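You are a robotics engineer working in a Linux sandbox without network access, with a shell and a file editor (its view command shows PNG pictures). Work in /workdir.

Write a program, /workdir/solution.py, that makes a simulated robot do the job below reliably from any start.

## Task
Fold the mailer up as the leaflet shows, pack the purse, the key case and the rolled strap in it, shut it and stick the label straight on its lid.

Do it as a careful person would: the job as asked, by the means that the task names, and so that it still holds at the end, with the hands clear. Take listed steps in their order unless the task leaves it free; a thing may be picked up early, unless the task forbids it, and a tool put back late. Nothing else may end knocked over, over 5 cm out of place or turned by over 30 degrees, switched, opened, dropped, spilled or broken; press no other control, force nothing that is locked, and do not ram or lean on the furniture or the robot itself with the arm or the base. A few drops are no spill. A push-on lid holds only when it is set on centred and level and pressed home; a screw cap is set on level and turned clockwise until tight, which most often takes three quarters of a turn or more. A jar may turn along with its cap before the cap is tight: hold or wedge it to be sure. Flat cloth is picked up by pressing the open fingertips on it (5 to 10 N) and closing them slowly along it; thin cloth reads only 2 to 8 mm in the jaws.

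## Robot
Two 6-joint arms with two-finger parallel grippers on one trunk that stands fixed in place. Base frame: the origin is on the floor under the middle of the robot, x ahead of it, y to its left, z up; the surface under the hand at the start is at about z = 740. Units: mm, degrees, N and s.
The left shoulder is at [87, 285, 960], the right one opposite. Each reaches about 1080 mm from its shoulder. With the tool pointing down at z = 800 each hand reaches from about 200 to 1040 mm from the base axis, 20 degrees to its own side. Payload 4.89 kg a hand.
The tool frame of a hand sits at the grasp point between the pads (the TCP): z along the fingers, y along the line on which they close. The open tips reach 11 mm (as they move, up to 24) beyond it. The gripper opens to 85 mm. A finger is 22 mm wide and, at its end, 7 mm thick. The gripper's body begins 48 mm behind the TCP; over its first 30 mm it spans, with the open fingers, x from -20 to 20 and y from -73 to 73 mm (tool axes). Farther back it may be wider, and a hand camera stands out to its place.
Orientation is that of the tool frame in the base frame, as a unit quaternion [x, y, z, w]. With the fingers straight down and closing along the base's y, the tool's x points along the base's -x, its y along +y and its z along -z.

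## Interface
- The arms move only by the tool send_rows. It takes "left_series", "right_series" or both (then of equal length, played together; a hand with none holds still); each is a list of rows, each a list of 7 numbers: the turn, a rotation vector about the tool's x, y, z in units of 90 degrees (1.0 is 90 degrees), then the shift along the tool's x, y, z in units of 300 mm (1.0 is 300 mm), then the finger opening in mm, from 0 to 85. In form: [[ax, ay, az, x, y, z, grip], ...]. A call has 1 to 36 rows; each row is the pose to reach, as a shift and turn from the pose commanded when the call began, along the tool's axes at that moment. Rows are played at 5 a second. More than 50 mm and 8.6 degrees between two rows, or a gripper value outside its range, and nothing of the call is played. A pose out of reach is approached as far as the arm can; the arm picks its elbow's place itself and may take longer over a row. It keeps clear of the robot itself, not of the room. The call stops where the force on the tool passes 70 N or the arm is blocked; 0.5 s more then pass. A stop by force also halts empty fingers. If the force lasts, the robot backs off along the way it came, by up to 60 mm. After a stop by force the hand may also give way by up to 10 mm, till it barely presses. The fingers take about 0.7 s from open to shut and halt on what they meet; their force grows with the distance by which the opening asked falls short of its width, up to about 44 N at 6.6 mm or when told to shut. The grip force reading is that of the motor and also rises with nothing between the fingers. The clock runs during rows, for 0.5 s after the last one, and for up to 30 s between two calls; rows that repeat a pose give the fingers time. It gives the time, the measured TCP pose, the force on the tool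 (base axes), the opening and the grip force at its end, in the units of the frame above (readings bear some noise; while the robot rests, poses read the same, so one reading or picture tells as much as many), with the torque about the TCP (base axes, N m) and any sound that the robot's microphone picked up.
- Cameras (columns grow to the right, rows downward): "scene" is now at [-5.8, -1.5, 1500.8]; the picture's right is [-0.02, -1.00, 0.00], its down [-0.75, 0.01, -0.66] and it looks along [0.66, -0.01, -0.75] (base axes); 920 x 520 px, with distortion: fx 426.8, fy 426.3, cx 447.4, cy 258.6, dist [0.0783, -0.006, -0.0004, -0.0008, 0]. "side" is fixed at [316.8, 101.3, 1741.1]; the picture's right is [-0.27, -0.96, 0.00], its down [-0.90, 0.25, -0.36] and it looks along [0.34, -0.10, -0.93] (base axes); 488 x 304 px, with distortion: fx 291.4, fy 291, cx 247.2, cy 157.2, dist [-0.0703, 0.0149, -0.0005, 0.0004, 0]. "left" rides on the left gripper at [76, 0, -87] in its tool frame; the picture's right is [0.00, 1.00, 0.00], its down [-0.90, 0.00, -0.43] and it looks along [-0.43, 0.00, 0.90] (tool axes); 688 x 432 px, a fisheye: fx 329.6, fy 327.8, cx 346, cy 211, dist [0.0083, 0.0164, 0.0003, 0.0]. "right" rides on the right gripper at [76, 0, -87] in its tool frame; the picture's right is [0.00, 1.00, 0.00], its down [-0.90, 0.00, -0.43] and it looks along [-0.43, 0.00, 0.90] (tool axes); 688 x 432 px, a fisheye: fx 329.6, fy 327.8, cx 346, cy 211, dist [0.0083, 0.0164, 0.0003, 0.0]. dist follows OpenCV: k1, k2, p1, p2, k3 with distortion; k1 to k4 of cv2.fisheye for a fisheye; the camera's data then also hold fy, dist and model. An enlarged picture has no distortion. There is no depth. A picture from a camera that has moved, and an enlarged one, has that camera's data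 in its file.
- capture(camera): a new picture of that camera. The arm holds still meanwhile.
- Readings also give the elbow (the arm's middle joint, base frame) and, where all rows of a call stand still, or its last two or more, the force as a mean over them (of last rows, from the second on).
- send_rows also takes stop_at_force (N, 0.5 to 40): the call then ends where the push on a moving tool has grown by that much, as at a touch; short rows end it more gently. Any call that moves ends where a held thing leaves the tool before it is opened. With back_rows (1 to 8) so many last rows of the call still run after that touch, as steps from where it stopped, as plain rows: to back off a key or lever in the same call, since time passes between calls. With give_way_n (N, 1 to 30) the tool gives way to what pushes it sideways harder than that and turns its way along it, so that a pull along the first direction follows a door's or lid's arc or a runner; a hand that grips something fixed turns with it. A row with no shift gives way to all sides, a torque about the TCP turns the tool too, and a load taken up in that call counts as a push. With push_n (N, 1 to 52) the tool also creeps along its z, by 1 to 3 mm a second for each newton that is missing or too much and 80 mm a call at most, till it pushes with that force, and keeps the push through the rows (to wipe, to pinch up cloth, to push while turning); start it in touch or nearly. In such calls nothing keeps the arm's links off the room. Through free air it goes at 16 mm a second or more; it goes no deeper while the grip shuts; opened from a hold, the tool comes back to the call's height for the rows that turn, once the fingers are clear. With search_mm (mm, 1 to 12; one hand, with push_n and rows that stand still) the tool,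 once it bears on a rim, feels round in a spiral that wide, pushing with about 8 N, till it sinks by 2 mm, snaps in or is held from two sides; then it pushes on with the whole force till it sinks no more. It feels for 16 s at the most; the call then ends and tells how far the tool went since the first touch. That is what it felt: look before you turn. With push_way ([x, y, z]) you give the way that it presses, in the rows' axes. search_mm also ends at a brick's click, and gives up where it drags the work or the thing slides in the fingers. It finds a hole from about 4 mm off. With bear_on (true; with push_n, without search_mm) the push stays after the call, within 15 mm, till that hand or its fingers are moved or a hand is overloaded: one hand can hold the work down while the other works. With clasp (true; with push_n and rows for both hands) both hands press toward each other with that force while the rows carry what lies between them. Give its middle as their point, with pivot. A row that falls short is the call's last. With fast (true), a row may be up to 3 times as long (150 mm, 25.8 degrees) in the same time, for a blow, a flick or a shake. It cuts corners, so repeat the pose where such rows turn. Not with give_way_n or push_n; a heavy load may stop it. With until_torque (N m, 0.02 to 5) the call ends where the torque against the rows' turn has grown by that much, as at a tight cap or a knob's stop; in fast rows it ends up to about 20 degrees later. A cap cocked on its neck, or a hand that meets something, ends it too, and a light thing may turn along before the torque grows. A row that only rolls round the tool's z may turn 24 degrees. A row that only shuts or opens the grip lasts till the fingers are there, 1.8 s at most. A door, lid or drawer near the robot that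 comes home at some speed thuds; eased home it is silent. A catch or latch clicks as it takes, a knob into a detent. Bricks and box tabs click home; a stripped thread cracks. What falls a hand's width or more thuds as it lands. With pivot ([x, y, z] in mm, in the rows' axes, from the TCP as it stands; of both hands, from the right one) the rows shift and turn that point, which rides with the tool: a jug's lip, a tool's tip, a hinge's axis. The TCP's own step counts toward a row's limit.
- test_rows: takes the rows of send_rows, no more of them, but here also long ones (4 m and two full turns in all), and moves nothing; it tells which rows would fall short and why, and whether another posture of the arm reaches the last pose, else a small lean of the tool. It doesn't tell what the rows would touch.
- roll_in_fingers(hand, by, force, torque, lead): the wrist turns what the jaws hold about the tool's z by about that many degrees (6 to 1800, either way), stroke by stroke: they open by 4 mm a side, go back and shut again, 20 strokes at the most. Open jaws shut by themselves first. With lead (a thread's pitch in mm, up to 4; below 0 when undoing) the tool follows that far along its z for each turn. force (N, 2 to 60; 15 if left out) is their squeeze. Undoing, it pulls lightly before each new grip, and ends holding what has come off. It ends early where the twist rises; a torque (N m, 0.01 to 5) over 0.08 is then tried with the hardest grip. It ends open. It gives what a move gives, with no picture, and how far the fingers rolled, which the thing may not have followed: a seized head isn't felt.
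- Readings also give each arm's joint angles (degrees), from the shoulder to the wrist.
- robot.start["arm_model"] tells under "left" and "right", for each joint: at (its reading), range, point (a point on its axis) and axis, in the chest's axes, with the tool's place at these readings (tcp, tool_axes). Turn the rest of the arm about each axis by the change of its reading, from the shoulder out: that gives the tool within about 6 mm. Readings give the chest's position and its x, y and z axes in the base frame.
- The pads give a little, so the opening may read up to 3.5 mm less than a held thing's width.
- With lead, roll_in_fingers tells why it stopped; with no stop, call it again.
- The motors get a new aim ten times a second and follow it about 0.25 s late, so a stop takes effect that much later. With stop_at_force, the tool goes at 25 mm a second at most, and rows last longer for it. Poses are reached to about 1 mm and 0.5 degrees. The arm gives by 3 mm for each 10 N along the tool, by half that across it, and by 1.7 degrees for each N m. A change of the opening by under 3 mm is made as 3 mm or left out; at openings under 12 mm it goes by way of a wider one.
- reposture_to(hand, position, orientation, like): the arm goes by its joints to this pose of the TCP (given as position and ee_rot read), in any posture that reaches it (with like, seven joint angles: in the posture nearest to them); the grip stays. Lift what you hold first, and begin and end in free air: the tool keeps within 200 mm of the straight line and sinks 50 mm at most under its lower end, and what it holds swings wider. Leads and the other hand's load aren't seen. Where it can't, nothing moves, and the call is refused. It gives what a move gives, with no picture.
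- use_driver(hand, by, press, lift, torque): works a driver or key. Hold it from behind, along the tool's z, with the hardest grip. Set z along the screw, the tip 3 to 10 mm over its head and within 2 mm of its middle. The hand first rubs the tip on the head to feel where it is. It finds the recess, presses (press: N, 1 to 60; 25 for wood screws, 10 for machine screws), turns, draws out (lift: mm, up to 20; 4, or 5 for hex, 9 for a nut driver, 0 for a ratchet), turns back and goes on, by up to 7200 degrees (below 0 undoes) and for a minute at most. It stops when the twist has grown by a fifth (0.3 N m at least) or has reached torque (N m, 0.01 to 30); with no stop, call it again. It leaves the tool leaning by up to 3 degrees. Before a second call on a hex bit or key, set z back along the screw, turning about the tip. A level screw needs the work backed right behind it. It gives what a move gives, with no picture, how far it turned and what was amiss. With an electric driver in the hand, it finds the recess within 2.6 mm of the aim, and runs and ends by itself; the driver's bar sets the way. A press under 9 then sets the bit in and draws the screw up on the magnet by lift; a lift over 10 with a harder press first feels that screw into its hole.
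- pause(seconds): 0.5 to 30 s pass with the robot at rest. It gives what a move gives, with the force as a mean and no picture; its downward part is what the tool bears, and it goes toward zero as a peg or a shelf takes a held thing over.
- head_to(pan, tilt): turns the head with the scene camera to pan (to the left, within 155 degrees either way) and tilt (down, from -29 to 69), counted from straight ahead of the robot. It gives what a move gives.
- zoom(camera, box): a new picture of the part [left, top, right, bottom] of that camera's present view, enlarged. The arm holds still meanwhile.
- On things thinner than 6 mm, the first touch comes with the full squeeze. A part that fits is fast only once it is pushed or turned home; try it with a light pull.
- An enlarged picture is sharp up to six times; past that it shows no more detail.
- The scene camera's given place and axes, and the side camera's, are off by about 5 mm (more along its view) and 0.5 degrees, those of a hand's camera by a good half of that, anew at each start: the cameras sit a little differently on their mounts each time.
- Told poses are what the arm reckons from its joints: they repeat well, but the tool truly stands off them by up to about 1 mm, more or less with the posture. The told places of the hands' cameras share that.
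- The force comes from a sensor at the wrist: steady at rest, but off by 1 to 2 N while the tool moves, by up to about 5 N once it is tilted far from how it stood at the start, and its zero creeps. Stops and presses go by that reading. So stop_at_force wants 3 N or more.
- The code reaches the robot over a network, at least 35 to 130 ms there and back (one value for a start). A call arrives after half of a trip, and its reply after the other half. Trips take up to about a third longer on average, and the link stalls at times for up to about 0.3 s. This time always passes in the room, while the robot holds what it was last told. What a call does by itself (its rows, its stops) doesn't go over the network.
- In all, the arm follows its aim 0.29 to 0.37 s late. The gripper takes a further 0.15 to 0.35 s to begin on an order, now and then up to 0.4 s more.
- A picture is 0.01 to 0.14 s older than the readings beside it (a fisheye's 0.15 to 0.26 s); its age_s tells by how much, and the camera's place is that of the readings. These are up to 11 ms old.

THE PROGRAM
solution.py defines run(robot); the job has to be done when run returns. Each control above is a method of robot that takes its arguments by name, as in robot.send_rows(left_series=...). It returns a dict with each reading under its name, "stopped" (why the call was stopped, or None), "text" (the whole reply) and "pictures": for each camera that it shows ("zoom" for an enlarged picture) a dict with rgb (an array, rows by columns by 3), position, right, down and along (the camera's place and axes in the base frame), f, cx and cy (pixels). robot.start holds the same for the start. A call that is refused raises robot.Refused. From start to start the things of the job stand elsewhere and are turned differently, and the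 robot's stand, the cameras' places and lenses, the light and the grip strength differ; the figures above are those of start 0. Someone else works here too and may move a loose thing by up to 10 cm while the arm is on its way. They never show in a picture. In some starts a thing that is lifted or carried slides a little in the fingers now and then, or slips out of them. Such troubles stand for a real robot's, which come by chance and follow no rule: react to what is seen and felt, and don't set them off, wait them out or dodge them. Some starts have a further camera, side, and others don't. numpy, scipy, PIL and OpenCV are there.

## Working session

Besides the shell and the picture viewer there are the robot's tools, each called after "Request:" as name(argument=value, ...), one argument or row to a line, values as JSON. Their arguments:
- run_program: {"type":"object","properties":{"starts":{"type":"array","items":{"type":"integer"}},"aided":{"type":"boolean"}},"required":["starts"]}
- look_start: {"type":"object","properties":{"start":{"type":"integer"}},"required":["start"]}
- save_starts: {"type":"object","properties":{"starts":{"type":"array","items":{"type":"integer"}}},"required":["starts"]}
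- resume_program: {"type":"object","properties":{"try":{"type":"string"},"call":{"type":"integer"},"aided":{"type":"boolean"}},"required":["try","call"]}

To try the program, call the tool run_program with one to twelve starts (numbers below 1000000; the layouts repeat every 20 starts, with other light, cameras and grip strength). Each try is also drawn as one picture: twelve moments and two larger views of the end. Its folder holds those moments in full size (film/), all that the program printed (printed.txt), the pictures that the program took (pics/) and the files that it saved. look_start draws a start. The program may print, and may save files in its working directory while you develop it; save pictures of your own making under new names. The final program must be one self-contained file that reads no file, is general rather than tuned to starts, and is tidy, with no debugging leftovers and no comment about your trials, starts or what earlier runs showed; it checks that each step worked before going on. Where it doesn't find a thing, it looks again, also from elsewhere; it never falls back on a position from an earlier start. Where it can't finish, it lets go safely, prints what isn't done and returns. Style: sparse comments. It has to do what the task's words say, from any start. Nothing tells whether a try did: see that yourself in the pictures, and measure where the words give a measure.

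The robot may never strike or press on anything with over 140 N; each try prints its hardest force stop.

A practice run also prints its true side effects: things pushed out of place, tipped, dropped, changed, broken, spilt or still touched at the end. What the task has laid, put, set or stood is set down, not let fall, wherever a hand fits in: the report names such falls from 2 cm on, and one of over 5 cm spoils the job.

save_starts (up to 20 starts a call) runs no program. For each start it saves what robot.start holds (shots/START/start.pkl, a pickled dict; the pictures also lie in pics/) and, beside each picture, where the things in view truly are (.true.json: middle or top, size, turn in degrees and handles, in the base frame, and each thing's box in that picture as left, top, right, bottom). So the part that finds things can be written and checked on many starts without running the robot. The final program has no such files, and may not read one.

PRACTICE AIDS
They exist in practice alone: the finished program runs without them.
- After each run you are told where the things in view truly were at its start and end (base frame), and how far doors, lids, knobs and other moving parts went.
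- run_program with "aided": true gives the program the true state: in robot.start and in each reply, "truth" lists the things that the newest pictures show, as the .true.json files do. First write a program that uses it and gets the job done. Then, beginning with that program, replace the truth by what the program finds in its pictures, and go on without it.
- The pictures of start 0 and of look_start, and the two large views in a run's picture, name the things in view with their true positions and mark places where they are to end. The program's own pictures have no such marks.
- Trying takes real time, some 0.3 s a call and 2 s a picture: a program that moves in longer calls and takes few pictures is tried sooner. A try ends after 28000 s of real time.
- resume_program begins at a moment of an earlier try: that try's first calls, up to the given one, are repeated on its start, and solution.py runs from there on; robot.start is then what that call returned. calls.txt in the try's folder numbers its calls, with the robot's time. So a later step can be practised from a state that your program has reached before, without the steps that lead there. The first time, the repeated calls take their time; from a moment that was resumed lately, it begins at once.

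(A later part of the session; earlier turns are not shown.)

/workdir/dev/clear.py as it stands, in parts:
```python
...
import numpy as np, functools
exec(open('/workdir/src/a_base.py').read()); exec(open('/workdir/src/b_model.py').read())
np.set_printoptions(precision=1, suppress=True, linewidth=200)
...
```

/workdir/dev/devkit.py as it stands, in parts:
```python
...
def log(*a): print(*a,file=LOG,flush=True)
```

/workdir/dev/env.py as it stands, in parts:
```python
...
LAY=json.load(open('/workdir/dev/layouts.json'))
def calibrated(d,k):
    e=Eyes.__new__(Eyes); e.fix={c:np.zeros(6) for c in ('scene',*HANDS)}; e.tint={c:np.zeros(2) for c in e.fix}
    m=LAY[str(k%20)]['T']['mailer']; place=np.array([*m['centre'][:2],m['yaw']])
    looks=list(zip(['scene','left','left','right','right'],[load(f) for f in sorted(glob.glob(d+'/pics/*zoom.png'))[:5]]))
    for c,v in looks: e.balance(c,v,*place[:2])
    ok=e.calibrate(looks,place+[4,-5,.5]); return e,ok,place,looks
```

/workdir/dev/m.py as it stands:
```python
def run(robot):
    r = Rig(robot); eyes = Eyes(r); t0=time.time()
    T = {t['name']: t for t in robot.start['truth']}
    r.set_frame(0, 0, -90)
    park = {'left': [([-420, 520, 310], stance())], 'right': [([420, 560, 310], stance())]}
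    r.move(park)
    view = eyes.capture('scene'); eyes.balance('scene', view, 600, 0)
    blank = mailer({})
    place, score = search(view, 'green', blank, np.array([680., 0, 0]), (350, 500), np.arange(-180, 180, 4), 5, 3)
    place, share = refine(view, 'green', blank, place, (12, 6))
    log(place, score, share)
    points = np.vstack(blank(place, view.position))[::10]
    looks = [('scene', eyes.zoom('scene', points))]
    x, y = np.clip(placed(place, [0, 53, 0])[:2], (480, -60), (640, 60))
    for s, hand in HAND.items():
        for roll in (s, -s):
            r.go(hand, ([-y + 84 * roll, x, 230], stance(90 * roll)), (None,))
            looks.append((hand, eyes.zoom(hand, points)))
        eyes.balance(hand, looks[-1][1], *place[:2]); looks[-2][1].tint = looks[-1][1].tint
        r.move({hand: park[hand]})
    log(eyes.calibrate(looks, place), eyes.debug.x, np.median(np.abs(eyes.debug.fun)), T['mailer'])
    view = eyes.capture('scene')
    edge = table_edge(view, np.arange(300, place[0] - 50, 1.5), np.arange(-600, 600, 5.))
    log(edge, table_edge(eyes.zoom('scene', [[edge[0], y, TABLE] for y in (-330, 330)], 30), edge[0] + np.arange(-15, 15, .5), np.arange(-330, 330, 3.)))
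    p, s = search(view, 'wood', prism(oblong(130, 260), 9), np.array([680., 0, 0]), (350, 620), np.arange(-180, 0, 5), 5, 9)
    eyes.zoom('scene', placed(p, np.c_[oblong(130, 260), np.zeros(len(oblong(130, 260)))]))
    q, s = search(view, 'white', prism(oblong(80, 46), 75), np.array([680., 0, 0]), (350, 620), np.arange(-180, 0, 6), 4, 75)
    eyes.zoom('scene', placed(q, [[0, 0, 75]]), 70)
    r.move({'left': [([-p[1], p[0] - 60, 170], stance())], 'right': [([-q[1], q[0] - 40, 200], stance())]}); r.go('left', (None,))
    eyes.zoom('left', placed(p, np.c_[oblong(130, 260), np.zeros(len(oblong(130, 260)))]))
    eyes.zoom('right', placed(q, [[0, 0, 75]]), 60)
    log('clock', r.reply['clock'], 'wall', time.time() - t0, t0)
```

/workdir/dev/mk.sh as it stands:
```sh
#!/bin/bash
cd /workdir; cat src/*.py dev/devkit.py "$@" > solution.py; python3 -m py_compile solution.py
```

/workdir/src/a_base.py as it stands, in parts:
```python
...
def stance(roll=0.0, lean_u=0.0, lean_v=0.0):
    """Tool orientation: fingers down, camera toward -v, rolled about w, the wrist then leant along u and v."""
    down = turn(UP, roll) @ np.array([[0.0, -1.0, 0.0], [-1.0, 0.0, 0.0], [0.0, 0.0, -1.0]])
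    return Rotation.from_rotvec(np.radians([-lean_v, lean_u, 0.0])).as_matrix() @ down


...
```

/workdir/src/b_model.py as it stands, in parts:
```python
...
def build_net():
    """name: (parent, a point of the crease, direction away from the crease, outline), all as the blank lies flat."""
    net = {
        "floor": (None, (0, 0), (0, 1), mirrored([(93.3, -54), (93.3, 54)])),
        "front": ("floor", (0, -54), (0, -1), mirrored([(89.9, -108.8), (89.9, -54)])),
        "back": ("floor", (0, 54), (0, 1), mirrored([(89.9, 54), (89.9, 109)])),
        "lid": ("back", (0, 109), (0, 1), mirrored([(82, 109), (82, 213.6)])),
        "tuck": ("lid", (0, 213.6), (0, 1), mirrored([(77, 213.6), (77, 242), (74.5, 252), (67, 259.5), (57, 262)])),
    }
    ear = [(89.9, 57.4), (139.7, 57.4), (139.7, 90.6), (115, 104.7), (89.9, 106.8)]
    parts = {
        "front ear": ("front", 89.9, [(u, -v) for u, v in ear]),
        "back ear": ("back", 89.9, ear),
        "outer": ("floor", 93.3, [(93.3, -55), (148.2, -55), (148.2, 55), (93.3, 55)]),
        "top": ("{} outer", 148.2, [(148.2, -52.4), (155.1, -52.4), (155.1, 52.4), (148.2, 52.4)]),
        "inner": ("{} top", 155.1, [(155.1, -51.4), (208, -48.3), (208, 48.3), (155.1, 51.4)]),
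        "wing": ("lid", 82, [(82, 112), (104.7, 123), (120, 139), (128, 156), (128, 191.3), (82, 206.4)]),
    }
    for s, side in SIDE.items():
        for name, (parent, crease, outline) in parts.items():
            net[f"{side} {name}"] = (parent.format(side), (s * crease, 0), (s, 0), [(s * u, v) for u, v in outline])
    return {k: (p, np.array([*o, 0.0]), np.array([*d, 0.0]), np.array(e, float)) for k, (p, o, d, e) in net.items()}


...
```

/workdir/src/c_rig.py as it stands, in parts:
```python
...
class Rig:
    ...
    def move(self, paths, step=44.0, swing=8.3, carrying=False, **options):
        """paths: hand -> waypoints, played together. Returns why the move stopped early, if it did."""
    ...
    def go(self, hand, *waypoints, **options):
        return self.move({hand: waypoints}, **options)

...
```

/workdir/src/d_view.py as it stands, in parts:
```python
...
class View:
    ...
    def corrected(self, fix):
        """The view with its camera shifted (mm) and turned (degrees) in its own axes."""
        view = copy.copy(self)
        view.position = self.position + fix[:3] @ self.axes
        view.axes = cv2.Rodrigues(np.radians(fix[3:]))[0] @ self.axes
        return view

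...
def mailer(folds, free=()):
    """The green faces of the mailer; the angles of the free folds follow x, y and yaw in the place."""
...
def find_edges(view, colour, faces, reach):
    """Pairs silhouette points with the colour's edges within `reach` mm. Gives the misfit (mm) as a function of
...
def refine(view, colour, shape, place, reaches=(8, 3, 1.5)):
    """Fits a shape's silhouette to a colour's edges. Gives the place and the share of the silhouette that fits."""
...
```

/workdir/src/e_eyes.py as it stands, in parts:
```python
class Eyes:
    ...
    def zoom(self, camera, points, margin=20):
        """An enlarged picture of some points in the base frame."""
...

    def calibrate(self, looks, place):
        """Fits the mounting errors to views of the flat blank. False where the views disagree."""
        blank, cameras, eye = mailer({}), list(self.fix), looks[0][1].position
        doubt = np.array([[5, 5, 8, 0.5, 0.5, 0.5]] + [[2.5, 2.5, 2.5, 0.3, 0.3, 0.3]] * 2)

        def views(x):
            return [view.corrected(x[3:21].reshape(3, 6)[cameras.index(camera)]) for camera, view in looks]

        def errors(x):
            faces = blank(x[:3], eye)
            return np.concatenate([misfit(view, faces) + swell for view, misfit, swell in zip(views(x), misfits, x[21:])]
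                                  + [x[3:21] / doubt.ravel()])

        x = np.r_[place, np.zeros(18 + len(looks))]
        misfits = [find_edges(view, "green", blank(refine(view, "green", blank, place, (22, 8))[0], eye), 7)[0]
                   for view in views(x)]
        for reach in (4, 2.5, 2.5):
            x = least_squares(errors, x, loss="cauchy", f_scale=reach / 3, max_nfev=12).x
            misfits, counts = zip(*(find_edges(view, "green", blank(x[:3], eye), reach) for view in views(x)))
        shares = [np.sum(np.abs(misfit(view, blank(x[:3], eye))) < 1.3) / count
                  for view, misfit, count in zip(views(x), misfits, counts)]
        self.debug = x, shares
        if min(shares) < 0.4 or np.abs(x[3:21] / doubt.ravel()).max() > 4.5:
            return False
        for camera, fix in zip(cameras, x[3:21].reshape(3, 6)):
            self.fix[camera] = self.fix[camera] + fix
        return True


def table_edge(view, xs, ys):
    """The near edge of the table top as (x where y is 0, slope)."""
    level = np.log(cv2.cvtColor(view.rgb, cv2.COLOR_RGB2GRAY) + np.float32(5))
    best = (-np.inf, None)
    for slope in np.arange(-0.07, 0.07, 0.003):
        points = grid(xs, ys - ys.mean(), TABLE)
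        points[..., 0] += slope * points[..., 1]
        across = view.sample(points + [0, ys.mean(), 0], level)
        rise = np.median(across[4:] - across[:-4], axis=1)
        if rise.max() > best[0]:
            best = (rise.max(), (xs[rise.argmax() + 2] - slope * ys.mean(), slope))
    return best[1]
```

View /workdir/pics/m.png

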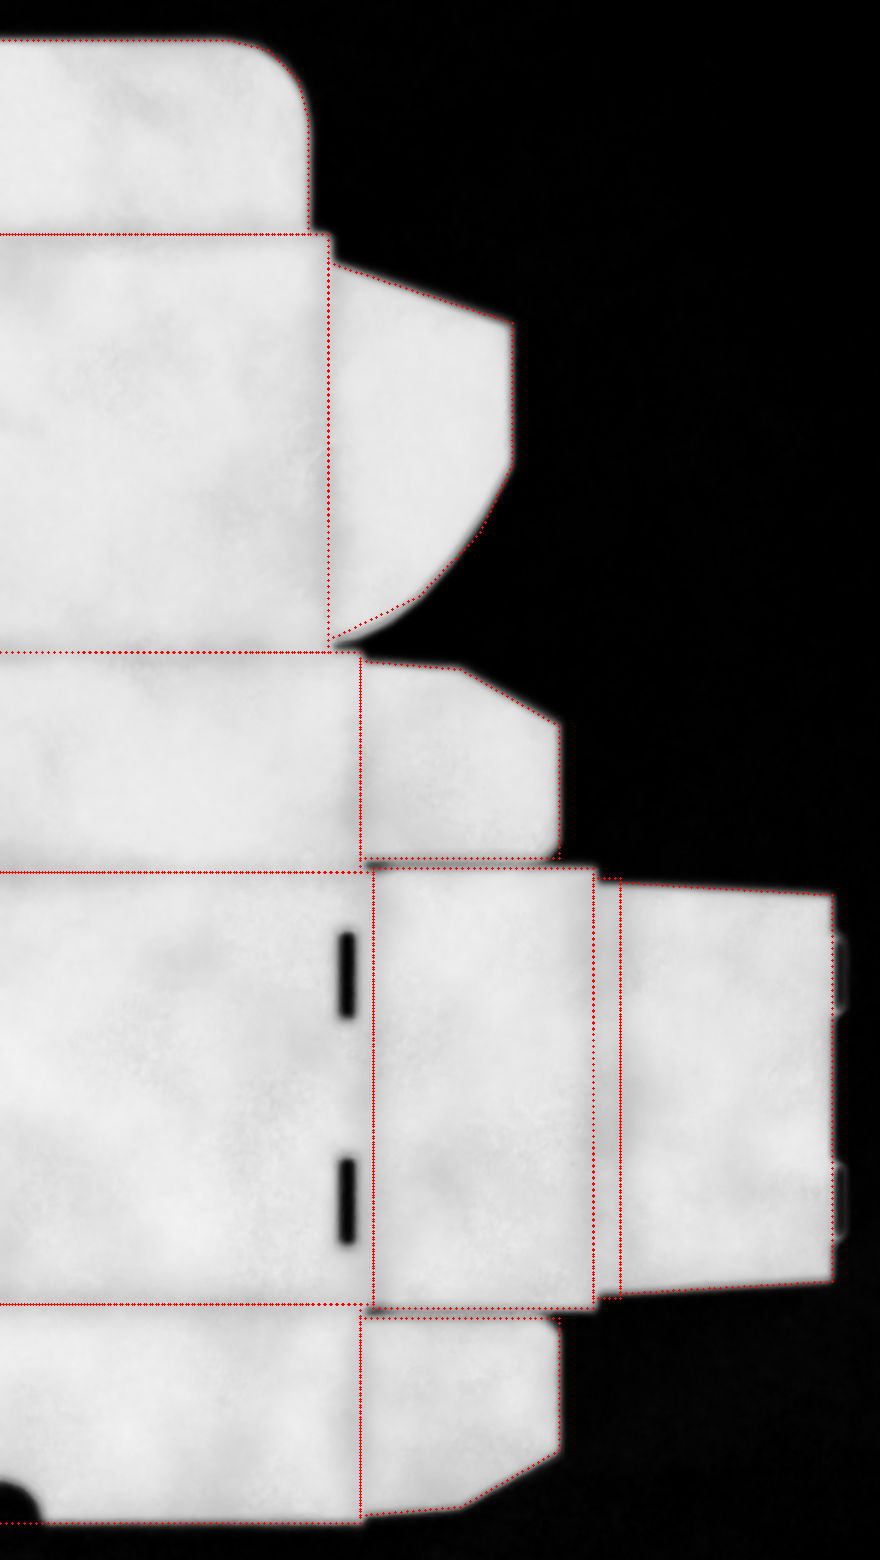

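```bash
cd /workdir && python3 - <<'E'
s=open('src/b_model.py').read()
s=s.replace('[(82, 112), (104.7, 123), (120, 139), (128, 156), (128, 191.3), (82, 206.4)]','[(82, 111), (95.5, 115.7), (104.4, 122.3), (113.5, 132.4), (121, 143.4), (127.8, 156),\n                             (127.8, 191), (82, 206.7)]')
s=s.replace('(148.2, -52.4), (155.1, -52.4), (155.1, 52.4), (148.2, 52.4)','(148.2, -51.3), (155.1, -51.3), (155.1, 51.3), (148.2, 51.3)').replace('(155.1, -51.4)','(155.1, -51.2)').replace('(155.1, 51.4)','(155.1, 51.2)')
s=s.replace('[(77, 213.6), (77, 242), (74.5, 252), (67, 259.5), (57, 262)]','[(77.3, 213.6), (77.3, 241), (75.4, 249), (70.7, 255.6),\n                                                      (63.8, 260.2), (55.4, 262.1)]')
open('src/b_model.py','w').write(s)
s=open('src/e_eyes.py').read()
a=s.index('    def calibrate'); b=s.index('def table_edge')
s=s[:a]+'''    def calibrate(self, looks, place):
        """Fits the mounting errors to views of the flat blank. False where the views disagree."""
        blank, eye, n = mailer({}), looks[0][1].position, len(looks)
        own = [list(self.fix).index(camera) for camera, _ in looks]
        # Unknowns: a small error for each look, one for each mount, the blank's place and each look's edge blur.
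        doubt = np.array([[0.6] * 3 + [0.08] * 3] * n + [[5, 5, 8] + [0.5] * 3] + [[2.5] * 3 + [0.3] * 3] * 2)

        def unpack(x):
            fixes = x[:doubt.size].reshape(-1, 6) * doubt
            views = [view.corrected(fixes[i] + fixes[n + own[i]]) for i, (_, view) in enumerate(looks)]
            return views, blank(place + x[doubt.size:-n], eye), fixes[n:]

        def errors(x):
            views, faces, _ = unpack(x)
            off = np.concatenate([misfit(view, faces) + blur for view, misfit, blur in zip(views, misfits, x[-n:])])
            return np.r_[reach * np.arctan(off / reach), x[:doubt.size]]

        x = np.zeros(doubt.size + 3 + n)
        misfits = [find_edges(view, "green", blank(refine(view, "green", blank, place, (22, 8))[0], eye), 7)[0]
                   for _, view in looks]
        for reach in (20, 2, 1):
            x = least_squares(errors, x, max_nfev=4).x
            views, faces, fixes = unpack(x)
            misfits, counts = zip(*(find_edges(view, "green", faces, 3) for view in views))
        shares = [np.sum(np.abs(misfit(view, faces) + blur) < 1) / count
                  for view, misfit, count, blur in zip(views, misfits, counts, x[-n:])]
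        self.debug = x, shares, fixes
        if min(shares) < 0.45 or np.abs(x[:doubt.size]).max() > 4.5:
            return False
        for camera, fix in zip(self.fix, fixes):
            self.fix[camera] = self.fix[camera] + fix
        return True


'''+s[b:]
open('src/e_eyes.py','w').write(s)
s=open('dev/m.py').read()
s=s.replace("stance(90 * roll)), (None,))","stance(90 * roll)), (None,), (None,), (None,))")
s=s.replace("log(eyes.calibrate(looks, place), eyes.debug.x, np.median(np.abs(eyes.debug.fun)), T['mailer'])","log(eyes.calibrate(looks, place), *eyes.debug, place + eyes.debug[0][-8:-5], T['mailer'])")
s=s.replace("    log('clock'","""    r.move(park)
    for z in (330, 150):
        r.go('right', ([-y + 60, min(x, 600), z], stance(90)), (None,), (None,), (None,)); eyes.zoom('right', points)
    log('clock'""").replace("r.go('left', (None,))","r.go('left', (None,), (None,))")
open('dev/m.py','w').write(s)
E
cat > dev/t6.py <<'E'
exec(open('/workdir/dev/env.py').read())
import time
np.set_printoptions(precision=2)
for k in (0,1,12,16):
    t0=time.time(); e,ok,place,looks=calibrated(f'runs/056_start{k}',k); x,sh,fx=e.debug
    print(k,ok,x[-8:-5]+[4,-5,.5],np.array(sh),x[-5:],fx[:,2],round(time.time()-t0,1)); print(x[:30].reshape(5,6)[1:].round(1).tolist())
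E
python3 dev/t6.py; dev/mk.sh dev/m.py
```

```text
0 True [-0.07  0.97 -0.21] [0.93 0.73 0.72 0.88 0.89] [0.49 0.08 0.12 0.14 0.15] [ 5.94  2.04 -2.91] 5.6
[[-0.1, -0.7, -0.3, -0.5, 1.5, -0.2], [0.2, 0.8, 0.5, 0.3, -1.4, 0.2], [-0.2, -0.7, -0.5, -1.0, -0.2, -1.2], [0.1, 0.8, 0.2, 0.9, 0.0, 1.3]]
1 True [-0.59 -0.15 -0.36] [0.94 0.88 0.83 0.82 0.84] [0.25 0.11 0.34 0.39 0.15] [8.89 0.12 3.44] 5.3
[[0.8, -0.5, 0.1, -0.1, 0.8, -0.5], [-0.8, 0.6, -0.1, 0.2, -0.8, 0.4], [0.6, -0.3, -0.3, -0.9, -2.0, 0.2], [-1.0, 0.2, 0.6, 1.0, 2.1, -0.1]]
12 True [ 0.22  0.83 -0.07] [0.91 0.82 0.84 0.83 0.83] [0.43 0.12 0.1  0.17 0.13] [ 1.11 -0.33  2.95] 5.0
[[-1.3, -0.1, -0.0, 0.4, 2.2, 0.0], [1.2, 0.1, 0.0, -0.4, -2.3, -0.1], [-1.3, -0.2, 0.3, -1.0, -0.3, 0.6], [1.2, 0.1, -0.0, 1.0, 0.4, -0.6]]
16 True [ 0.46  1.11 -0.25] [0.9  0.8  0.86 0.76 0.7 ] [0.43 0.21 0.16 0.13 0.21] [10.66  2.28  3.43] 4.8
[[-0.5, -0.1, -0.3, -0.5, 0.5, -0.5], [0.0, 0.2, 0.5, 0.5, -0.4, 0.5], [-0.1, -0.3, 0.2, -0.4, -0.5, 0.5], [0.2, 0.5, 0.1, 0.3, 0.5, -0.6]]
```

Request:
run_program(
  starts=[0,22,44,65,88,111,134,159],
  aided=true,
)

```text
start 0: the program ran to its end; ended at 48 s after 26 calls; force stops 0; side effects: none; picture: runs/057_start0/film.png
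truly, at the start (base frame, mm): mailer middle [637.0, 42.0, 741.0], turned -81.0 degrees; purse middle [617.0, 347.0, 758.0], turned -77.0 degrees; mailer inside top [641.0, 43.0, 743.0], turned -81.0 degrees; key case middle [702.0, 357.0, 758.0], turned -88.0 degrees; rolled strap middle [786.0, 366.0, 759.0], turned 97.0 degrees; label middle [633.0, -272.0, 815.0], turned -82.0 degrees; label feeder middle [692.0, -263.0, 777.0], turned -82.0 degrees; mailer right inner wall middle [665.0, -138.0, 741.0], turned to 0.0 degrees (shut 90.0, open 0.0); mailer right wall top middle [660.0, -108.0, 741.0], turned to 0.0 degrees (shut 90.0, open 0.0); mailer right front ear middle [575.0, -82.0, 741.0], turned to -0.0 degrees (shut 90.0, open 0.0); mailer right outer wall middle [655.0, -77.0, 741.0], turned to -0.0 degrees (shut 90.0, open 0.0); mailer right back ear middle [734.0, -58.0, 741.0], turned to 0.0 degrees (shut 90.0, open 0.0); mailer front wall middle [557.0, 30.0, 741.0], turned to -0.0 degrees (shut 90.0, open 0.0); mailer left inner wall middle [610.0, 222.0, 741.0], turned to 0.0 degrees (shut 90.0, open 0.0); order board middle [702.0, 357.0, 744.0], turned -83.0 degrees; mailer right lid wing middle [813.0, -34.0, 741.0], turned to 0.0 degrees (shut 90.0, open 0.0)
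truly, at the end (base frame, mm): mailer middle [637.0, 42.0, 741.0], turned -81.0 degrees; purse middle [617.0, 347.0, 758.0], turned -77.0 degrees; mailer inside top [641.0, 43.0, 743.0], turned -81.0 degrees; key case middle [702.0, 357.0, 758.0], turned -88.0 degrees; rolled strap middle [786.0, 366.0, 759.0], turned 97.0 degrees; label middle [633.0, -272.0, 815.0], turned -82.0 degrees; mailer front wall middle [557.0, 30.0, 741.0], turned to -0.0 degrees (shut 90.0, open 0.0); mailer right front ear middle [575.0, -82.0, 741.0], turned to -0.0 degrees (shut 90.0, open 0.0); mailer right outer wall middle [655.0, -77.0, 741.0], turned to -0.0 degrees (shut 90.0, open 0.0); mailer right wall top middle [660.0, -108.0, 741.0], turned to 0.0 degrees (shut 90.0, open 0.0); mailer back wall middle [718.0, 54.0, 741.0], turned to -0.0 degrees (shut 90.0, open 0.0); mailer right back ear middle [734.0, -58.0, 741.0], turned to 0.0 degrees (shut 90.0, open 0.0); mailer right inner wall middle [665.0, -138.0, 741.0], turned to 0.0 degrees (shut 90.0, open 0.0); mailer left front ear middle [541.0, 142.0, 741.0], turned to -0.0 degrees (shut 90.0, open 0.0); mailer left outer wall middle [619.0, 162.0, 741.0], turned to -0.0 degrees (shut 90.0, open 0.0); mailer left back ear middle [699.0, 166.0, 741.0], turned to 0.0 degrees (shut 90.0, open 0.0)
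truly, parts that move: mailer right inner wall turns from 90 (shut) to 0 (open) degrees: 0 at the start, 0 to 0 on the way, 0 at the end; mailer right wall top turns from 90 (shut) to 0 (open) degrees: 0 at the start, 0 to 0 on the way, 0 at the end; mailer right front ear turns from 90 (shut) to 0 (open) degrees: -0 at the start, -0 to -0 on the way, -0 at the end; mailer right outer wall turns from 90 (shut) to 0 (open) degrees: -0 at the start, -0 to -0 on the way, -0 at the end; mailer right back ear turns from 90 (shut) to 0 (open) degrees: 0 at the start, 0 to 0 on the way, 0 at the end; mailer front wall turns from 90 (shut) to 0 (open) degrees: -0 at the start, -0 to -0 on the way, -0 at the end; mailer left inner wall turns from 90 (shut) to 0 (open) degrees: 0 at the start, 0 to 0 on the way, 0 at the end; mailer right lid wing turns from 90 (shut) to 0 (open) degrees: 0 at the start, 0 to 0 on the way, 0 at the end

start 22: the program ran to its end; ended at 47 s after 26 calls; force stops 0; side effects: none; picture: runs/057_start22/film.png
truly, at the start (base frame, mm): mailer middle [637.0, -108.0, 741.0], turned -124.0 degrees; purse middle [776.0, 301.0, 758.0], turned 106.0 degrees; mailer inside top [641.0, -111.0, 743.0], turned -124.0 degrees; key case middle [693.0, 287.0, 758.0], turned 95.0 degrees; rolled strap middle [609.0, 272.0, 759.0], turned -80.0 degrees; label middle [649.0, -373.0, 815.0], turned -119.0 degrees; order board middle [693.0, 287.0, 744.0], turned 100.0 degrees; flannel middle [846.0, 495.0, 761.0], its own corners [[867.0, 484.0, 741.0], [771.0, 517.0, 741.0], [902.0, 422.0, 769.0], [976.0, 438.0, 745.0]], 25% lying open; mailer right wall top middle [552.0, -234.0, 741.0], turned to 0.0 degrees (shut 90.0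, open 0.0); mailer right outer wall middle [569.0, -209.0, 741.0], turned to -0.0 degrees (shut 90.0, open 0.0); mailer right inner wall middle [535.0, -259.0, 741.0], turned to 0.0 degrees (shut 90.0, open 0.0); mailer right back ear middle [640.0, -247.0, 741.0], turned to 0.0 degrees (shut 90.0, open 0.0); mailer right front ear middle [507.0, -157.0, 741.0], turned to -0.0 degrees (shut 90.0, open 0.0); mailer right lid wing middle [714.0, -284.0, 741.0], turned to 0.0 degrees (shut 90.0, open 0.0); label feeder middle [702.0, -402.0, 777.0], turned -119.0 degrees; mailer back wall middle [705.0, -154.0, 741.0], turned to -0.0 degrees (shut 90.0, open 0.0)
truly, at the end (base frame, mm): mailer middle [637.0, -108.0, 741.0], turned -124.0 degrees; purse middle [776.0, 301.0, 758.0], turned 106.0 degrees; mailer inside top [641.0, -111.0, 743.0], turned -124.0 degrees; key case middle [693.0, 287.0, 758.0], turned 95.0 degrees; rolled strap middle [609.0, 272.0, 759.0], turned -80.0 degrees; label middle [649.0, -373.0, 815.0], turned -119.0 degrees; mailer front wall middle [570.0, -63.0, 741.0], turned to 0.0 degrees (shut 90.0, open 0.0); mailer right outer wall middle [569.0, -209.0, 741.0], turned to -0.0 degrees (shut 90.0, open 0.0); mailer right front ear middle [507.0, -157.0, 741.0], turned to -0.0 degrees (shut 90.0, open 0.0); mailer back wall middle [705.0, -154.0, 741.0], turned to -0.0 degrees (shut 90.0, open 0.0); mailer right wall top middle [552.0, -234.0, 741.0], turned to 0.0 degrees (shut 90.0, open 0.0); mailer right back ear middle [640.0, -247.0, 741.0], turned to 0.0 degrees (shut 90.0, open 0.0); mailer left outer wall middle [705.0, -8.0, 741.0], turned to -0.0 degrees (shut 90.0, open 0.0); mailer right inner wall middle [535.0, -259.0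, 741.0], turned to 0.0 degrees (shut 90.0, open 0.0); mailer left front ear middle [635.0, 30.0, 741.0], turned to -0.0 degrees (shut 90.0, open 0.0); mailer left back ear middle [767.0, -59.0, 741.0], turned to 0.0 degrees (shut 90.0, open 0.0)
truly, parts that move: mailer right wall top turns from 90 (shut) to 0 (open) degrees: 0 at the start, 0 to 0 on the way, 0 at the end; mailer right outer wall turns from 90 (shut) to 0 (open) degrees: -0 at the start, -0 to -0 on the way, -0 at the end; mailer right inner wall turns from 90 (shut) to 0 (open) degrees: 0 at the start, 0 to 0 on the way, 0 at the end; mailer right back ear turns from 90 (shut) to 0 (open) degrees: 0 at the start, 0 to 0 on the way, 0 at the end; mailer right front ear turns from 90 (shut) to 0 (open) degrees: -0 at the start, -0 to -0 on the way, -0 at the end; mailer right lid wing turns from 90 (shut) to 0 (open) degrees: 0 at the start, 0 to 0 on the way, 0 at the end; mailer back wall turns from 90 (shut) to 0 (open) degrees: -0 at the start, -0 to -0 on the way, -0 at the end; mailer lid turns from 90 (shut) to 0 (open) degrees: -0 at the start, -0 to -0 on the way, -0 at the end

start 44: the program ran to its end; ended at 45 s after 26 calls; force stops 0; side effects: none; picture: runs/057_start44/film.png
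truly, at the start (base frame, mm): mailer middle [619.0, 61.0, 741.0], turned -128.0 degrees; purse middle [660.0, 383.0, 758.0], turned -84.0 degrees; mailer inside top [622.0, 58.0, 743.0], turned -128.0 degrees; key case middle [745.0, 384.0, 758.0], turned -95.0 degrees; rolled strap middle [830.0, 385.0, 759.0], turned 90.0 degrees; label middle [576.0, -242.0, 815.0], turned -90.0 degrees; mailer right wall top middle [525.0, -59.0, 741.0], turned to 0.0 degrees (shut 90.0, open 0.0); mailer right inner wall middle [507.0, -83.0, 741.0], turned to 0.0 degrees (shut 90.0, open 0.0); mailer right outer wall middle [544.0, -35.0, 741.0], turned to -0.0 degrees (shut 90.0, open 0.0); mailer right back ear middle [612.0, -78.0, 741.0], turned to 0.0 degrees (shut 90.0, open 0.0); label feeder middle [636.0, -241.0, 777.0], turned -90.0 degrees; mailer right front ear middle [486.0, 20.0, 741.0], turned to -0.0 degrees (shut 90.0, open 0.0); mailer right lid wing middle [684.0, -119.0, 741.0], turned to 0.0 degrees (shut 90.0, open 0.0); order board middle [745.0, 384.0, 744.0], turned -90.0 degrees; mailer back wall middle [683.0, 11.0, 741.0], turned to -0.0 degrees (shut 90.0, open 0.0); mailer lid middle [746.0, -38.0, 741.0], turned to -0.0 degrees (shut 90.0, open 0.0)
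truly, at the end (base frame, mm): mailer middle [619.0, 61.0, 741.0], turned -128.0 degrees; purse middle [660.0, 383.0, 758.0], turned -84.0 degrees; mailer inside top [622.0, 58.0, 743.0], turned -128.0 degrees; key case middle [745.0, 384.0, 758.0], turned -95.0 degrees; rolled strap middle [830.0, 385.0, 759.0], turned 90.0 degrees; label middle [576.0, -242.0, 815.0], turned -90.0 degrees; mailer right back ear middle [612.0, -78.0, 741.0], turned to 0.0 degrees (shut 90.0, open 0.0); mailer right outer wall middle [544.0, -35.0, 741.0], turned to -0.0 degrees (shut 90.0, open 0.0); mailer right wall top middle [525.0, -59.0, 741.0], turned to 0.0 degrees (shut 90.0, open 0.0); mailer back wall middle [683.0, 11.0, 741.0], turned to -0.0 degrees (shut 90.0, open 0.0); mailer right inner wall middle [507.0, -83.0, 741.0], turned to 0.0 degrees (shut 90.0, open 0.0); mailer right front ear middle [486.0, 20.0, 741.0], turned to -0.0 degrees (shut 90.0, open 0.0); mailer right lid wing middle [684.0, -119.0, 741.0], turned to 0.0 degrees (shut 90.0, open 0.0); mailer front wall middle [554.0, 111.0, 741.0], turned to 0.0 degrees (shut 90.0, open 0.0); mailer lid middle [746.0, -38.0, 741.0], turned to -0.0 degrees (shut 90.0, open 0.0); label feeder middle [636.0, -241.0, 777.0], turned -90.0 degrees
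truly, parts that move: mailer right wall top turns from 90 (shut) to 0 (open) degrees: 0 at the start, 0 to 0 on the way, 0 at the end; mailer right inner wall turns from 90 (shut) to 0 (open) degrees: 0 at the start, 0 to 0 on the way, 0 at the end; mailer right outer wall turns from 90 (shut) to 0 (open) degrees: -0 at the start, -0 to -0 on the way, -0 at the end; mailer right back ear turns from 90 (shut) to 0 (open) degrees: 0 at the start, 0 to 0 on the way, 0 at the end; mailer right front ear turns from 90 (shut) to 0 (open) degrees: -0 at the start, -0 to -0 on the way, -0 at the end; mailer right lid wing turns from 90 (shut) to 0 (open) degrees: 0 at the start, 0 to 0 on the way, 0 at the end; mailer back wall turns from 90 (shut) to 0 (open) degrees: -0 at the start, -0 to -0 on the way, -0 at the end; mailer lid turns from 90 (shut) to 0 (open) degrees: -0 at the start, -0 to -0 on the way, -0 at the end

start 65: the program ran to its end; ended at 44 s after 26 calls; force stops 0; side effects: none; picture: runs/057_start65/film.png
truly, at the start (base frame, mm): mailer middle [550.0, 15.0, 741.0], turned -70.0 degrees; purse middle [561.0, 341.0, 758.0], turned 11.0 degrees; mailer inside top [554.0, 16.0, 743.0], turned -70.0 degrees; key case middle [555.0, 426.0, 758.0], turned 0.0 degrees; rolled strap middle [548.0, 511.0, 759.0], turned -175.0 degrees; label middle [607.0, -271.0, 815.0], turned -106.0 degrees; mailer right front ear middle [513.0, -119.0, 741.0], turned to -0.0 degrees (shut 90.0, open 0.0); mailer right outer wall middle [591.0, -99.0, 741.0], turned to -0.0 degrees (shut 90.0, open 0.0); mailer right wall top middle [601.0, -128.0, 741.0], turned to 0.0 degrees (shut 90.0, open 0.0); mailer right inner wall middle [612.0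, -157.0, 741.0], turned to 0.0 degrees (shut 90.0, open 0.0); mailer right back ear middle [664.0, -65.0, 741.0], turned to 0.0 degrees (shut 90.0, open 0.0); mailer front wall middle [474.0, -13.0, 741.0], turned to 0.0 degrees (shut 90.0, open 0.0); label feeder middle [664.0, -287.0, 777.0], turned -106.0 degrees; mailer back wall middle [627.0, 42.0, 741.0], turned to -0.0 degrees (shut 90.0, open 0.0); order board middle [555.0, 426.0, 744.0], turned 5.0 degrees; mailer right lid wing middle [737.0, -26.0, 741.0], turned to 0.0 degrees (shut 90.0, open 0.0)
truly, at the end (base frame, mm): mailer middle [550.0, 15.0, 741.0], turned -70.0 degrees; purse middle [561.0, 341.0, 758.0], turned 11.0 degrees; mailer inside top [554.0, 16.0, 743.0], turned -70.0 degrees; key case middle [555.0, 426.0, 758.0], turned 0.0 degrees; rolled strap middle [548.0, 511.0, 759.0], turned -175.0 degrees; label middle [607.0, -271.0, 815.0], turned -106.0 degrees; mailer right outer wall middle [591.0, -99.0, 741.0], turned to -0.0 degrees (shut 90.0, open 0.0); mailer right back ear middle [664.0, -65.0, 741.0], turned to 0.0 degrees (shut 90.0, open 0.0); mailer back wall middle [627.0, 42.0, 741.0], turned to -0.0 degrees (shut 90.0, open 0.0); mailer right wall top middle [601.0, -128.0, 741.0], turned to 0.0 degrees (shut 90.0, open 0.0); mailer right front ear middle [513.0, -119.0, 741.0], turned to -0.0 degrees (shut 90.0, open 0.0); mailer right inner wall middle [612.0, -157.0, 741.0], turned to 0.0 degrees (shut 90.0, open 0.0); mailer front wall middle [474.0, -13.0, 741.0], turned to 0.0 degrees (shut 90.0, open 0.0); mailer right lid wing middle [737.0, -26.0, 741.0], turned to 0.0 degrees (shut 90.0, open 0.0); mailer lid middle [702.0, 69.0, 741.0], turned to -0.0 degrees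 (shut 90.0, open 0.0); mailer left back ear middle [587.0, 149.0, 741.0], turned to 0.0 degrees (shut 90.0, open 0.0)
truly, parts that move: mailer right front ear turns from 90 (shut) to 0 (open) degrees: -0 at the start, -0 to -0 on the way, -0 at the end; mailer right outer wall turns from 90 (shut) to 0 (open) degrees: -0 at the start, -0 to -0 on the way, -0 at the end; mailer right wall top turns from 90 (shut) to 0 (open) degrees: 0 at the start, 0 to 0 on the way, 0 at the end; mailer right inner wall turns from 90 (shut) to 0 (open) degrees: 0 at the start, 0 to 0 on the way, 0 at the end; mailer right back ear turns from 90 (shut) to 0 (open) degrees: 0 at the start, 0 to 0 on the way, 0 at the end; mailer front wall turns from 90 (shut) to 0 (open) degrees: 0 at the start, 0 to 0 on the way, 0 at the end; mailer back wall turns from 90 (shut) to 0 (open) degrees: -0 at the start, -0 to -0 on the way, -0 at the end; mailer right lid wing turns from 90 (shut) to 0 (open) degrees: 0 at the start, 0 to 0 on the way, 0 at the end

start 88: the program ran to its end; ended at 49 s after 26 calls; force stops 0; side effects: none; picture: runs/057_start88/film.png
truly, at the start (base frame, mm): mailer middle [672.0, -120.0, 741.0], turned -95.0 degrees; purse middle [753.0, 269.0, 758.0], turned -90.0 degrees; mailer inside top [676.0, -120.0, 743.0], turned -95.0 degrees; key case middle [837.0, 260.0, 758.0], turned -101.0 degrees; rolled strap middle [922.0, 252.0, 759.0], turned 84.0 degrees; label middle [773.0, -428.0, 815.0], turned -102.0 degrees; order board middle [837.0, 260.0, 744.0], turned -96.0 degrees; mailer right front ear middle [583.0, -226.0, 741.0], turned to -0.0 degrees (shut 90.0, open 0.0); mailer front wall middle [591.0, -112.0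, 741.0], turned to -0.0 degrees (shut 90.0, open 0.0); mailer left inner wall middle [688.0, 62.0, 741.0], turned to 0.0 degrees (shut 90.0, open 0.0); mailer right outer wall middle [662.0, -240.0, 741.0], turned to -0.0 degrees (shut 90.0, open 0.0); mailer right wall top middle [659.0, -271.0, 741.0], turned to 0.0 degrees (shut 90.0, open 0.0); mailer right inner wall middle [656.0, -301.0, 741.0], turned to 0.0 degrees (shut 90.0, open 0.0); mailer left wall top middle [685.0, 32.0, 741.0], turned to 0.0 degrees (shut 90.0, open 0.0); flannel middle [946.0, 445.0, 761.0], its own corners [[967.0, 434.0, 741.0], [871.0, 467.0, 741.0], [1002.0, 372.0, 769.0], [1076.0, 388.0, 745.0]], 25% lying open; mailer left front ear middle [602.0, 1.0, 741.0], turned to -0.0 degrees (shut 90.0, open 0.0)
truly, at the end (base frame, mm): mailer middle [672.0, -120.0, 741.0], turned -95.0 degrees; purse middle [753.0, 269.0, 758.0], turned -90.0 degrees; mailer inside top [676.0, -120.0, 743.0], turned -95.0 degrees; key case middle [837.0, 260.0, 758.0], turned -101.0 degrees; rolled strap middle [922.0, 252.0, 759.0], turned 84.0 degrees; label middle [773.0, -428.0, 815.0], turned -102.0 degrees; mailer front wall middle [591.0, -112.0, 741.0], turned to -0.0 degrees (shut 90.0, open 0.0); mailer right front ear middle [583.0, -226.0, 741.0], turned to -0.0 degrees (shut 90.0, open 0.0); mailer left front ear middle [602.0, 1.0, 741.0], turned to -0.0 degrees (shut 90.0, open 0.0); mailer right outer wall middle [662.0, -240.0, 741.0], turned to -0.0 degrees (shut 90.0, open 0.0); mailer left outer wall middle [683.0, 1.0, 741.0], turned to -0.0 degrees (shut 90.0, open 0.0); mailer back wall middle [754.0, -127.0, 741.0], turned to -0.0 degrees (shut 90.0, open 0.0); mailer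 right wall top middle [659.0, -271.0, 741.0], turned to 0.0 degrees (shut 90.0, open 0.0); mailer left wall top middle [685.0, 32.0, 741.0], turned to 0.0 degrees (shut 90.0, open 0.0); mailer right back ear middle [742.0, -240.0, 741.0], turned to 0.0 degrees (shut 90.0, open 0.0); mailer right inner wall middle [656.0, -301.0, 741.0], turned to 0.0 degrees (shut 90.0, open 0.0)
truly, parts that move: mailer right front ear turns from 90 (shut) to 0 (open) degrees: -0 at the start, -0 to -0 on the way, -0 at the end; mailer front wall turns from 90 (shut) to 0 (open) degrees: -0 at the start, -0 to -0 on the way, -0 at the end; mailer left inner wall turns from 90 (shut) to 0 (open) degrees: 0 at the start, 0 to 0 on the way, 0 at the end; mailer right outer wall turns from 90 (shut) to 0 (open) degrees: -0 at the start, -0 to -0 on the way, -0 at the end; mailer right wall top turns from 90 (shut) to 0 (open) degrees: 0 at the start, 0 to 0 on the way, 0 at the end; mailer right inner wall turns from 90 (shut) to 0 (open) degrees: 0 at the start, 0 to 0 on the way, 0 at the end; mailer left wall top turns from 90 (shut) to 0 (open) degrees: 0 at the start, 0 to 0 on the way, 0 at the end; mailer left front ear turns from 90 (shut) to 0 (open) degrees: -0 at the start, -0 to -0 on the way, -0 at the end

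start 111: the program ran to its end; ended at 49 s after 26 calls; force stops 0; side effects: none; picture: runs/057_start111/film.png
truly, at the start (base frame, mm): mailer middle [639.0, 181.0, 741.0], turned -127.0 degrees; purse middle [747.0, 443.0, 758.0], turned 96.0 degrees; mailer inside top [642.0, 179.0, 743.0], turned -127.0 degrees; key case middle [662.0, 443.0, 758.0], turned 85.0 degrees; rolled strap middle [577.0, 444.0, 759.0], turned -90.0 degrees; label middle [596.0, -219.0, 815.0], turned -103.0 degrees; order board middle [662.0, 443.0, 744.0], turned 90.0 degrees; mailer left front ear middle [642.0, 320.0, 741.0], turned to -0.0 degrees (shut 90.0, open 0.0); mailer left inner wall middle [748.0, 327.0, 741.0], turned to 0.0 degrees (shut 90.0, open 0.0); mailer right inner wall middle [530.0, 35.0, 741.0], turned to 0.0 degrees (shut 90.0, open 0.0); mailer right wall top middle [548.0, 59.0, 741.0], turned to 0.0 degrees (shut 90.0, open 0.0); mailer left wall top middle [729.0, 303.0, 741.0], turned to 0.0 degrees (shut 90.0, open 0.0); mailer right back ear middle [635.0, 42.0, 741.0], turned to 0.0 degrees (shut 90.0, open 0.0); mailer right outer wall middle [566.0, 84.0, 741.0], turned to -0.0 degrees (shut 90.0, open 0.0); mailer left outer wall middle [711.0, 278.0, 741.0], turned to -0.0 degrees (shut 90.0, open 0.0); mailer right lid wing middle [708.0, 2.0, 741.0], turned to 0.0 degrees (shut 90.0, open 0.0)
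truly, at the end (base frame, mm): mailer middle [639.0, 181.0, 741.0], turned -127.0 degrees; purse middle [747.0, 443.0, 758.0], turned 96.0 degrees; mailer inside top [642.0, 179.0, 743.0], turned -127.0 degrees; key case middle [662.0, 443.0, 758.0], turned 85.0 degrees; rolled strap middle [577.0, 444.0, 759.0], turned -90.0 degrees; label middle [596.0, -219.0, 815.0], turned -103.0 degrees; mailer right back ear middle [635.0, 42.0, 741.0], turned to 0.0 degrees (shut 90.0, open 0.0); mailer right inner wall middle [530.0, 35.0, 741.0], turned to 0.0 degrees (shut 90.0, open 0.0); mailer right wall top middle [548.0, 59.0, 741.0], turned to 0.0 degrees (shut 90.0, open 0.0); mailer right outer wall middle [566.0, 84.0, 741.0], turned to -0.0 degrees (shut 90.0, open 0.0); mailer right lid wing middle [708.0, 2.0, 741.0], turned to 0.0 degrees (shut 90.0, open 0.0); mailer right front ear middle [506.0, 138.0, 741.0], turned to -0.0 degrees (shut 90.0, open 0.0); mailer back wall middle [704.0, 132.0, 741.0], turned to -0.0 degrees (shut 90.0, open 0.0); mailer lid middle [768.0, 84.0, 741.0], turned to -0.0 degrees (shut 90.0, open 0.0); label feeder middle [655.0, -232.0, 777.0], turned -103.0 degrees; mailer front wall middle [574.0, 229.0, 741.0], turned to 0.0 degrees (shut 90.0, open 0.0)
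truly, parts that move: mailer left front ear turns from 90 (shut) to 0 (open) degrees: -0 at the start, -0 to -0 on the way, -0 at the end; mailer left inner wall turns from 90 (shut) to 0 (open) degrees: 0 at the start, 0 to 0 on the way, 0 at the end; mailer right inner wall turns from 90 (shut) to 0 (open) degrees: 0 at the start, 0 to 0 on the way, 0 at the end; mailer right wall top turns from 90 (shut) to 0 (open) degrees: 0 at the start, 0 to 0 on the way, 0 at the end; mailer left wall top turns from 90 (shut) to 0 (open) degrees: 0 at the start, 0 to 0 on the way, 0 at the end; mailer right back ear turns from 90 (shut) to 0 (open) degrees: 0 at the start, 0 to 0 on the way, 0 at the end; mailer right outer wall turns from 90 (shut) to 0 (open) degrees: -0 at the start, -0 to -0 on the way, -0 at the end; mailer left outer wall turns from 90 (shut) to 0 (open) degrees: -0 at the start, -0 to -0 on the way, -0 at the end

start 134: the program ran to its end; ended at 49 s after 26 calls; force stops 0; side effects: none; picture: runs/057_start134/film.png
truly, at the start (base frame, mm): mailer middle [684.0, 69.0, 741.0], turned -105.0 degrees; purse middle [702.0, 385.0, 758.0], turned -81.0 degrees; mailer inside top [688.0, 68.0, 743.0], turned -105.0 degrees; key case middle [787.0, 389.0, 758.0], turned -92.0 degrees; rolled strap middle [872.0, 394.0, 759.0], turned 93.0 degrees; label middle [752.0, -240.0, 815.0], turned -94.0 degrees; mailer right wall top middle [644.0, -77.0, 741.0], turned to 0.0 degrees (shut 90.0, open 0.0); mailer right inner wall middle [636.0, -106.0, 741.0], turned to 0.0 degrees (shut 90.0, open 0.0); mailer right outer wall middle [652.0, -47.0, 741.0], turned to -0.0 degrees (shut 90.0, open 0.0); mailer left front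 ear middle [637.0, 200.0, 741.0], turned to -0.0 degrees (shut 90.0, open 0.0); mailer right front ear middle [577.0, -19.0, 741.0], turned to -0.0 degrees (shut 90.0, open 0.0); mailer left inner wall middle [733.0, 245.0, 741.0], turned to 0.0 degrees (shut 90.0, open 0.0); order board middle [787.0, 389.0, 744.0], turned -87.0 degrees; mailer left wall top middle [725.0, 216.0, 741.0], turned to 0.0 degrees (shut 90.0, open 0.0); mailer right back ear middle [731.0, -61.0, 741.0], turned to 0.0 degrees (shut 90.0, open 0.0); mailer left outer wall middle [717.0, 186.0, 741.0], turned to -0.0 degrees (shut 90.0, open 0.0)
truly, at the end (base frame, mm): mailer middle [684.0, 69.0, 741.0], turned -105.0 degrees; purse middle [702.0, 385.0, 758.0], turned -81.0 degrees; mailer inside top [688.0, 68.0, 743.0], turned -105.0 degrees; key case middle [787.0, 389.0, 758.0], turned -92.0 degrees; rolled strap middle [872.0, 394.0, 759.0], turned 93.0 degrees; label middle [752.0, -240.0, 815.0], turned -94.0 degrees; mailer right front ear middle [577.0, -19.0, 741.0], turned to -0.0 degrees (shut 90.0, open 0.0); mailer right outer wall middle [652.0, -47.0, 741.0], turned to -0.0 degrees (shut 90.0, open 0.0); mailer right wall top middle [644.0, -77.0, 741.0], turned to 0.0 degrees (shut 90.0, open 0.0); mailer front wall middle [606.0, 91.0, 741.0], turned to -0.0 degrees (shut 90.0, open 0.0); mailer right inner wall middle [636.0, -106.0, 741.0], turned to 0.0 degrees (shut 90.0, open 0.0); mailer right back ear middle [731.0, -61.0, 741.0], turned to 0.0 degrees (shut 90.0, open 0.0); mailer back wall middle [763.0, 48.0, 741.0], turned to -0.0 degrees (shut 90.0, open 0.0); mailer left front ear middle [637.0, 200.0, 741.0], turned to -0.0 degrees (shut 90.0, open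 0.0); mailer right lid wing middle [814.0, -72.0, 741.0], turned to 0.0 degrees (shut 90.0, open 0.0); mailer left outer wall middle [717.0, 186.0, 741.0], turned to -0.0 degrees (shut 90.0, open 0.0)
truly, parts that move: mailer right wall top turns from 90 (shut) to 0 (open) degrees: 0 at the start, 0 to 0 on the way, 0 at the end; mailer right inner wall turns from 90 (shut) to 0 (open) degrees: 0 at the start, 0 to 0 on the way, 0 at the end; mailer right outer wall turns from 90 (shut) to 0 (open) degrees: -0 at the start, -0 to -0 on the way, -0 at the end; mailer left front ear turns from 90 (shut) to 0 (open) degrees: -0 at the start, -0 to -0 on the way, -0 at the end; mailer right front ear turns from 90 (shut) to 0 (open) degrees: -0 at the start, -0 to -0 on the way, -0 at the end; mailer left inner wall turns from 90 (shut) to 0 (open) degrees: 0 at the start, 0 to 0 on the way, 0 at the end; mailer left wall top turns from 90 (shut) to 0 (open) degrees: 0 at the start, 0 to 0 on the way, 0 at the end; mailer right back ear turns from 90 (shut) to 0 (open) degrees: 0 at the start, 0 to 0 on the way, 0 at the end

start 159: the program ran to its end; ended at 47 s after 26 calls; force stops 0; side effects: none; picture: runs/057_start159/film.png
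truly, at the start (base frame, mm): mailer middle [697.0, -22.0, 741.0], turned -123.0 degrees; purse middle [722.0, 445.0, 758.0], turned 176.0 degrees; mailer inside top [700.0, -24.0, 743.0], turned -123.0 degrees; key case middle [707.0, 361.0, 758.0], turned 165.0 degrees; rolled strap middle [692.0, 278.0, 759.0], turned -10.0 degrees; label middle [666.0, -299.0, 815.0], turned -126.0 degrees; mailer right inner wall middle [598.0, -175.0, 741.0], turned to 0.0 degrees (shut 90.0, open 0.0); mailer right wall top middle [614.0, -150.0, 741.0], turned to 0.0 degrees (shut 90.0, open 0.0); mailer right front ear middle [568.0, -74.0, 741.0], turned to -0.0 degrees (shut 90.0, open 0.0); mailer right outer wall middle [631.0, -124.0, 741.0], turned to -0.0 degrees (shut 90.0, open 0.0); mailer right back ear middle [702.0, -161.0, 741.0], turned to 0.0 degrees (shut 90.0, open 0.0); order board middle [707.0, 361.0, 744.0], turned 170.0 degrees; label feeder middle [715.0, -335.0, 777.0], turned -126.0 degrees; mailer front wall middle [629.0, 22.0, 741.0], turned to 0.0 degrees (shut 90.0, open 0.0); mailer right lid wing middle [778.0, -196.0, 741.0], turned to 0.0 degrees (shut 90.0, open 0.0); mailer back wall middle [765.0, -67.0, 741.0], turned to -0.0 degrees (shut 90.0, open 0.0)
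truly, at the end (base frame, mm): mailer middle [697.0, -22.0, 741.0], turned -123.0 degrees; purse middle [722.0, 445.0, 758.0], turned 176.0 degrees; mailer inside top [700.0, -24.0, 743.0], turned -123.0 degrees; key case middle [707.0, 361.0, 758.0], turned 165.0 degrees; rolled strap middle [692.0, 278.0, 759.0], turned -10.0 degrees; label middle [666.0, -299.0, 815.0], turned -126.0 degrees; mailer right outer wall middle [631.0, -124.0, 741.0], turned to -0.0 degrees (shut 90.0, open 0.0); mailer right wall top middle [614.0, -150.0, 741.0], turned to 0.0 degrees (shut 90.0, open 0.0); mailer right front ear middle [568.0, -74.0, 741.0], turned to -0.0 degrees (shut 90.0, open 0.0); mailer right inner wall middle [598.0, -175.0, 741.0], turned to 0.0 degrees (shut 90.0, open 0.0); mailer right back ear middle [702.0, -161.0, 741.0], turned to 0.0 degrees (shut 90.0, open 0.0); mailer front wall middle [629.0, 22.0, 741.0], turned to 0.0 degrees (shut 90.0, open 0.0); mailer back wall middle [765.0, -67.0, 741.0], turned to -0.0 degrees (shut 90.0, open 0.0); mailer right lid wing middle [778.0, -196.0, 741.0], turned to 0.0 degrees (shut 90.0, open 0.0); label feeder middle [715.0, -335.0, 777.0], turned -126.0 degrees; mailer lid middle [832.0, -110.0, 741.0], turned to -0.0 degrees (shut 90.0, open 0.0)
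truly, parts that move: mailer right inner wall turns from 90 (shut) to 0 (open) degrees: 0 at the start, 0 to 0 on the way, 0 at the end; mailer right wall top turns from 90 (shut) to 0 (open) degrees: 0 at the start, 0 to 0 on the way, 0 at the end; mailer right front ear turns from 90 (shut) to 0 (open) degrees: -0 at the start, -0 to -0 on the way, -0 at the end; mailer right outer wall turns from 90 (shut) to 0 (open) degrees: -0 at the start, -0 to -0 on the way, -0 at the end; mailer right back ear turns from 90 (shut) to 0 (open) degrees: 0 at the start, 0 to 0 on the way, 0 at the end; mailer front wall turns from 90 (shut) to 0 (open) degrees: 0 at the start, 0 to 0 on the way, 0 at the end; mailer right lid wing turns from 90 (shut) to 0 (open) degrees: 0 at the start, 0 to 0 on the way, 0 at the end; mailer back wall turns from 90 (shut) to 0 (open) degrees: -0 at the start, -0 to -0 on the way, -0 at the end
```

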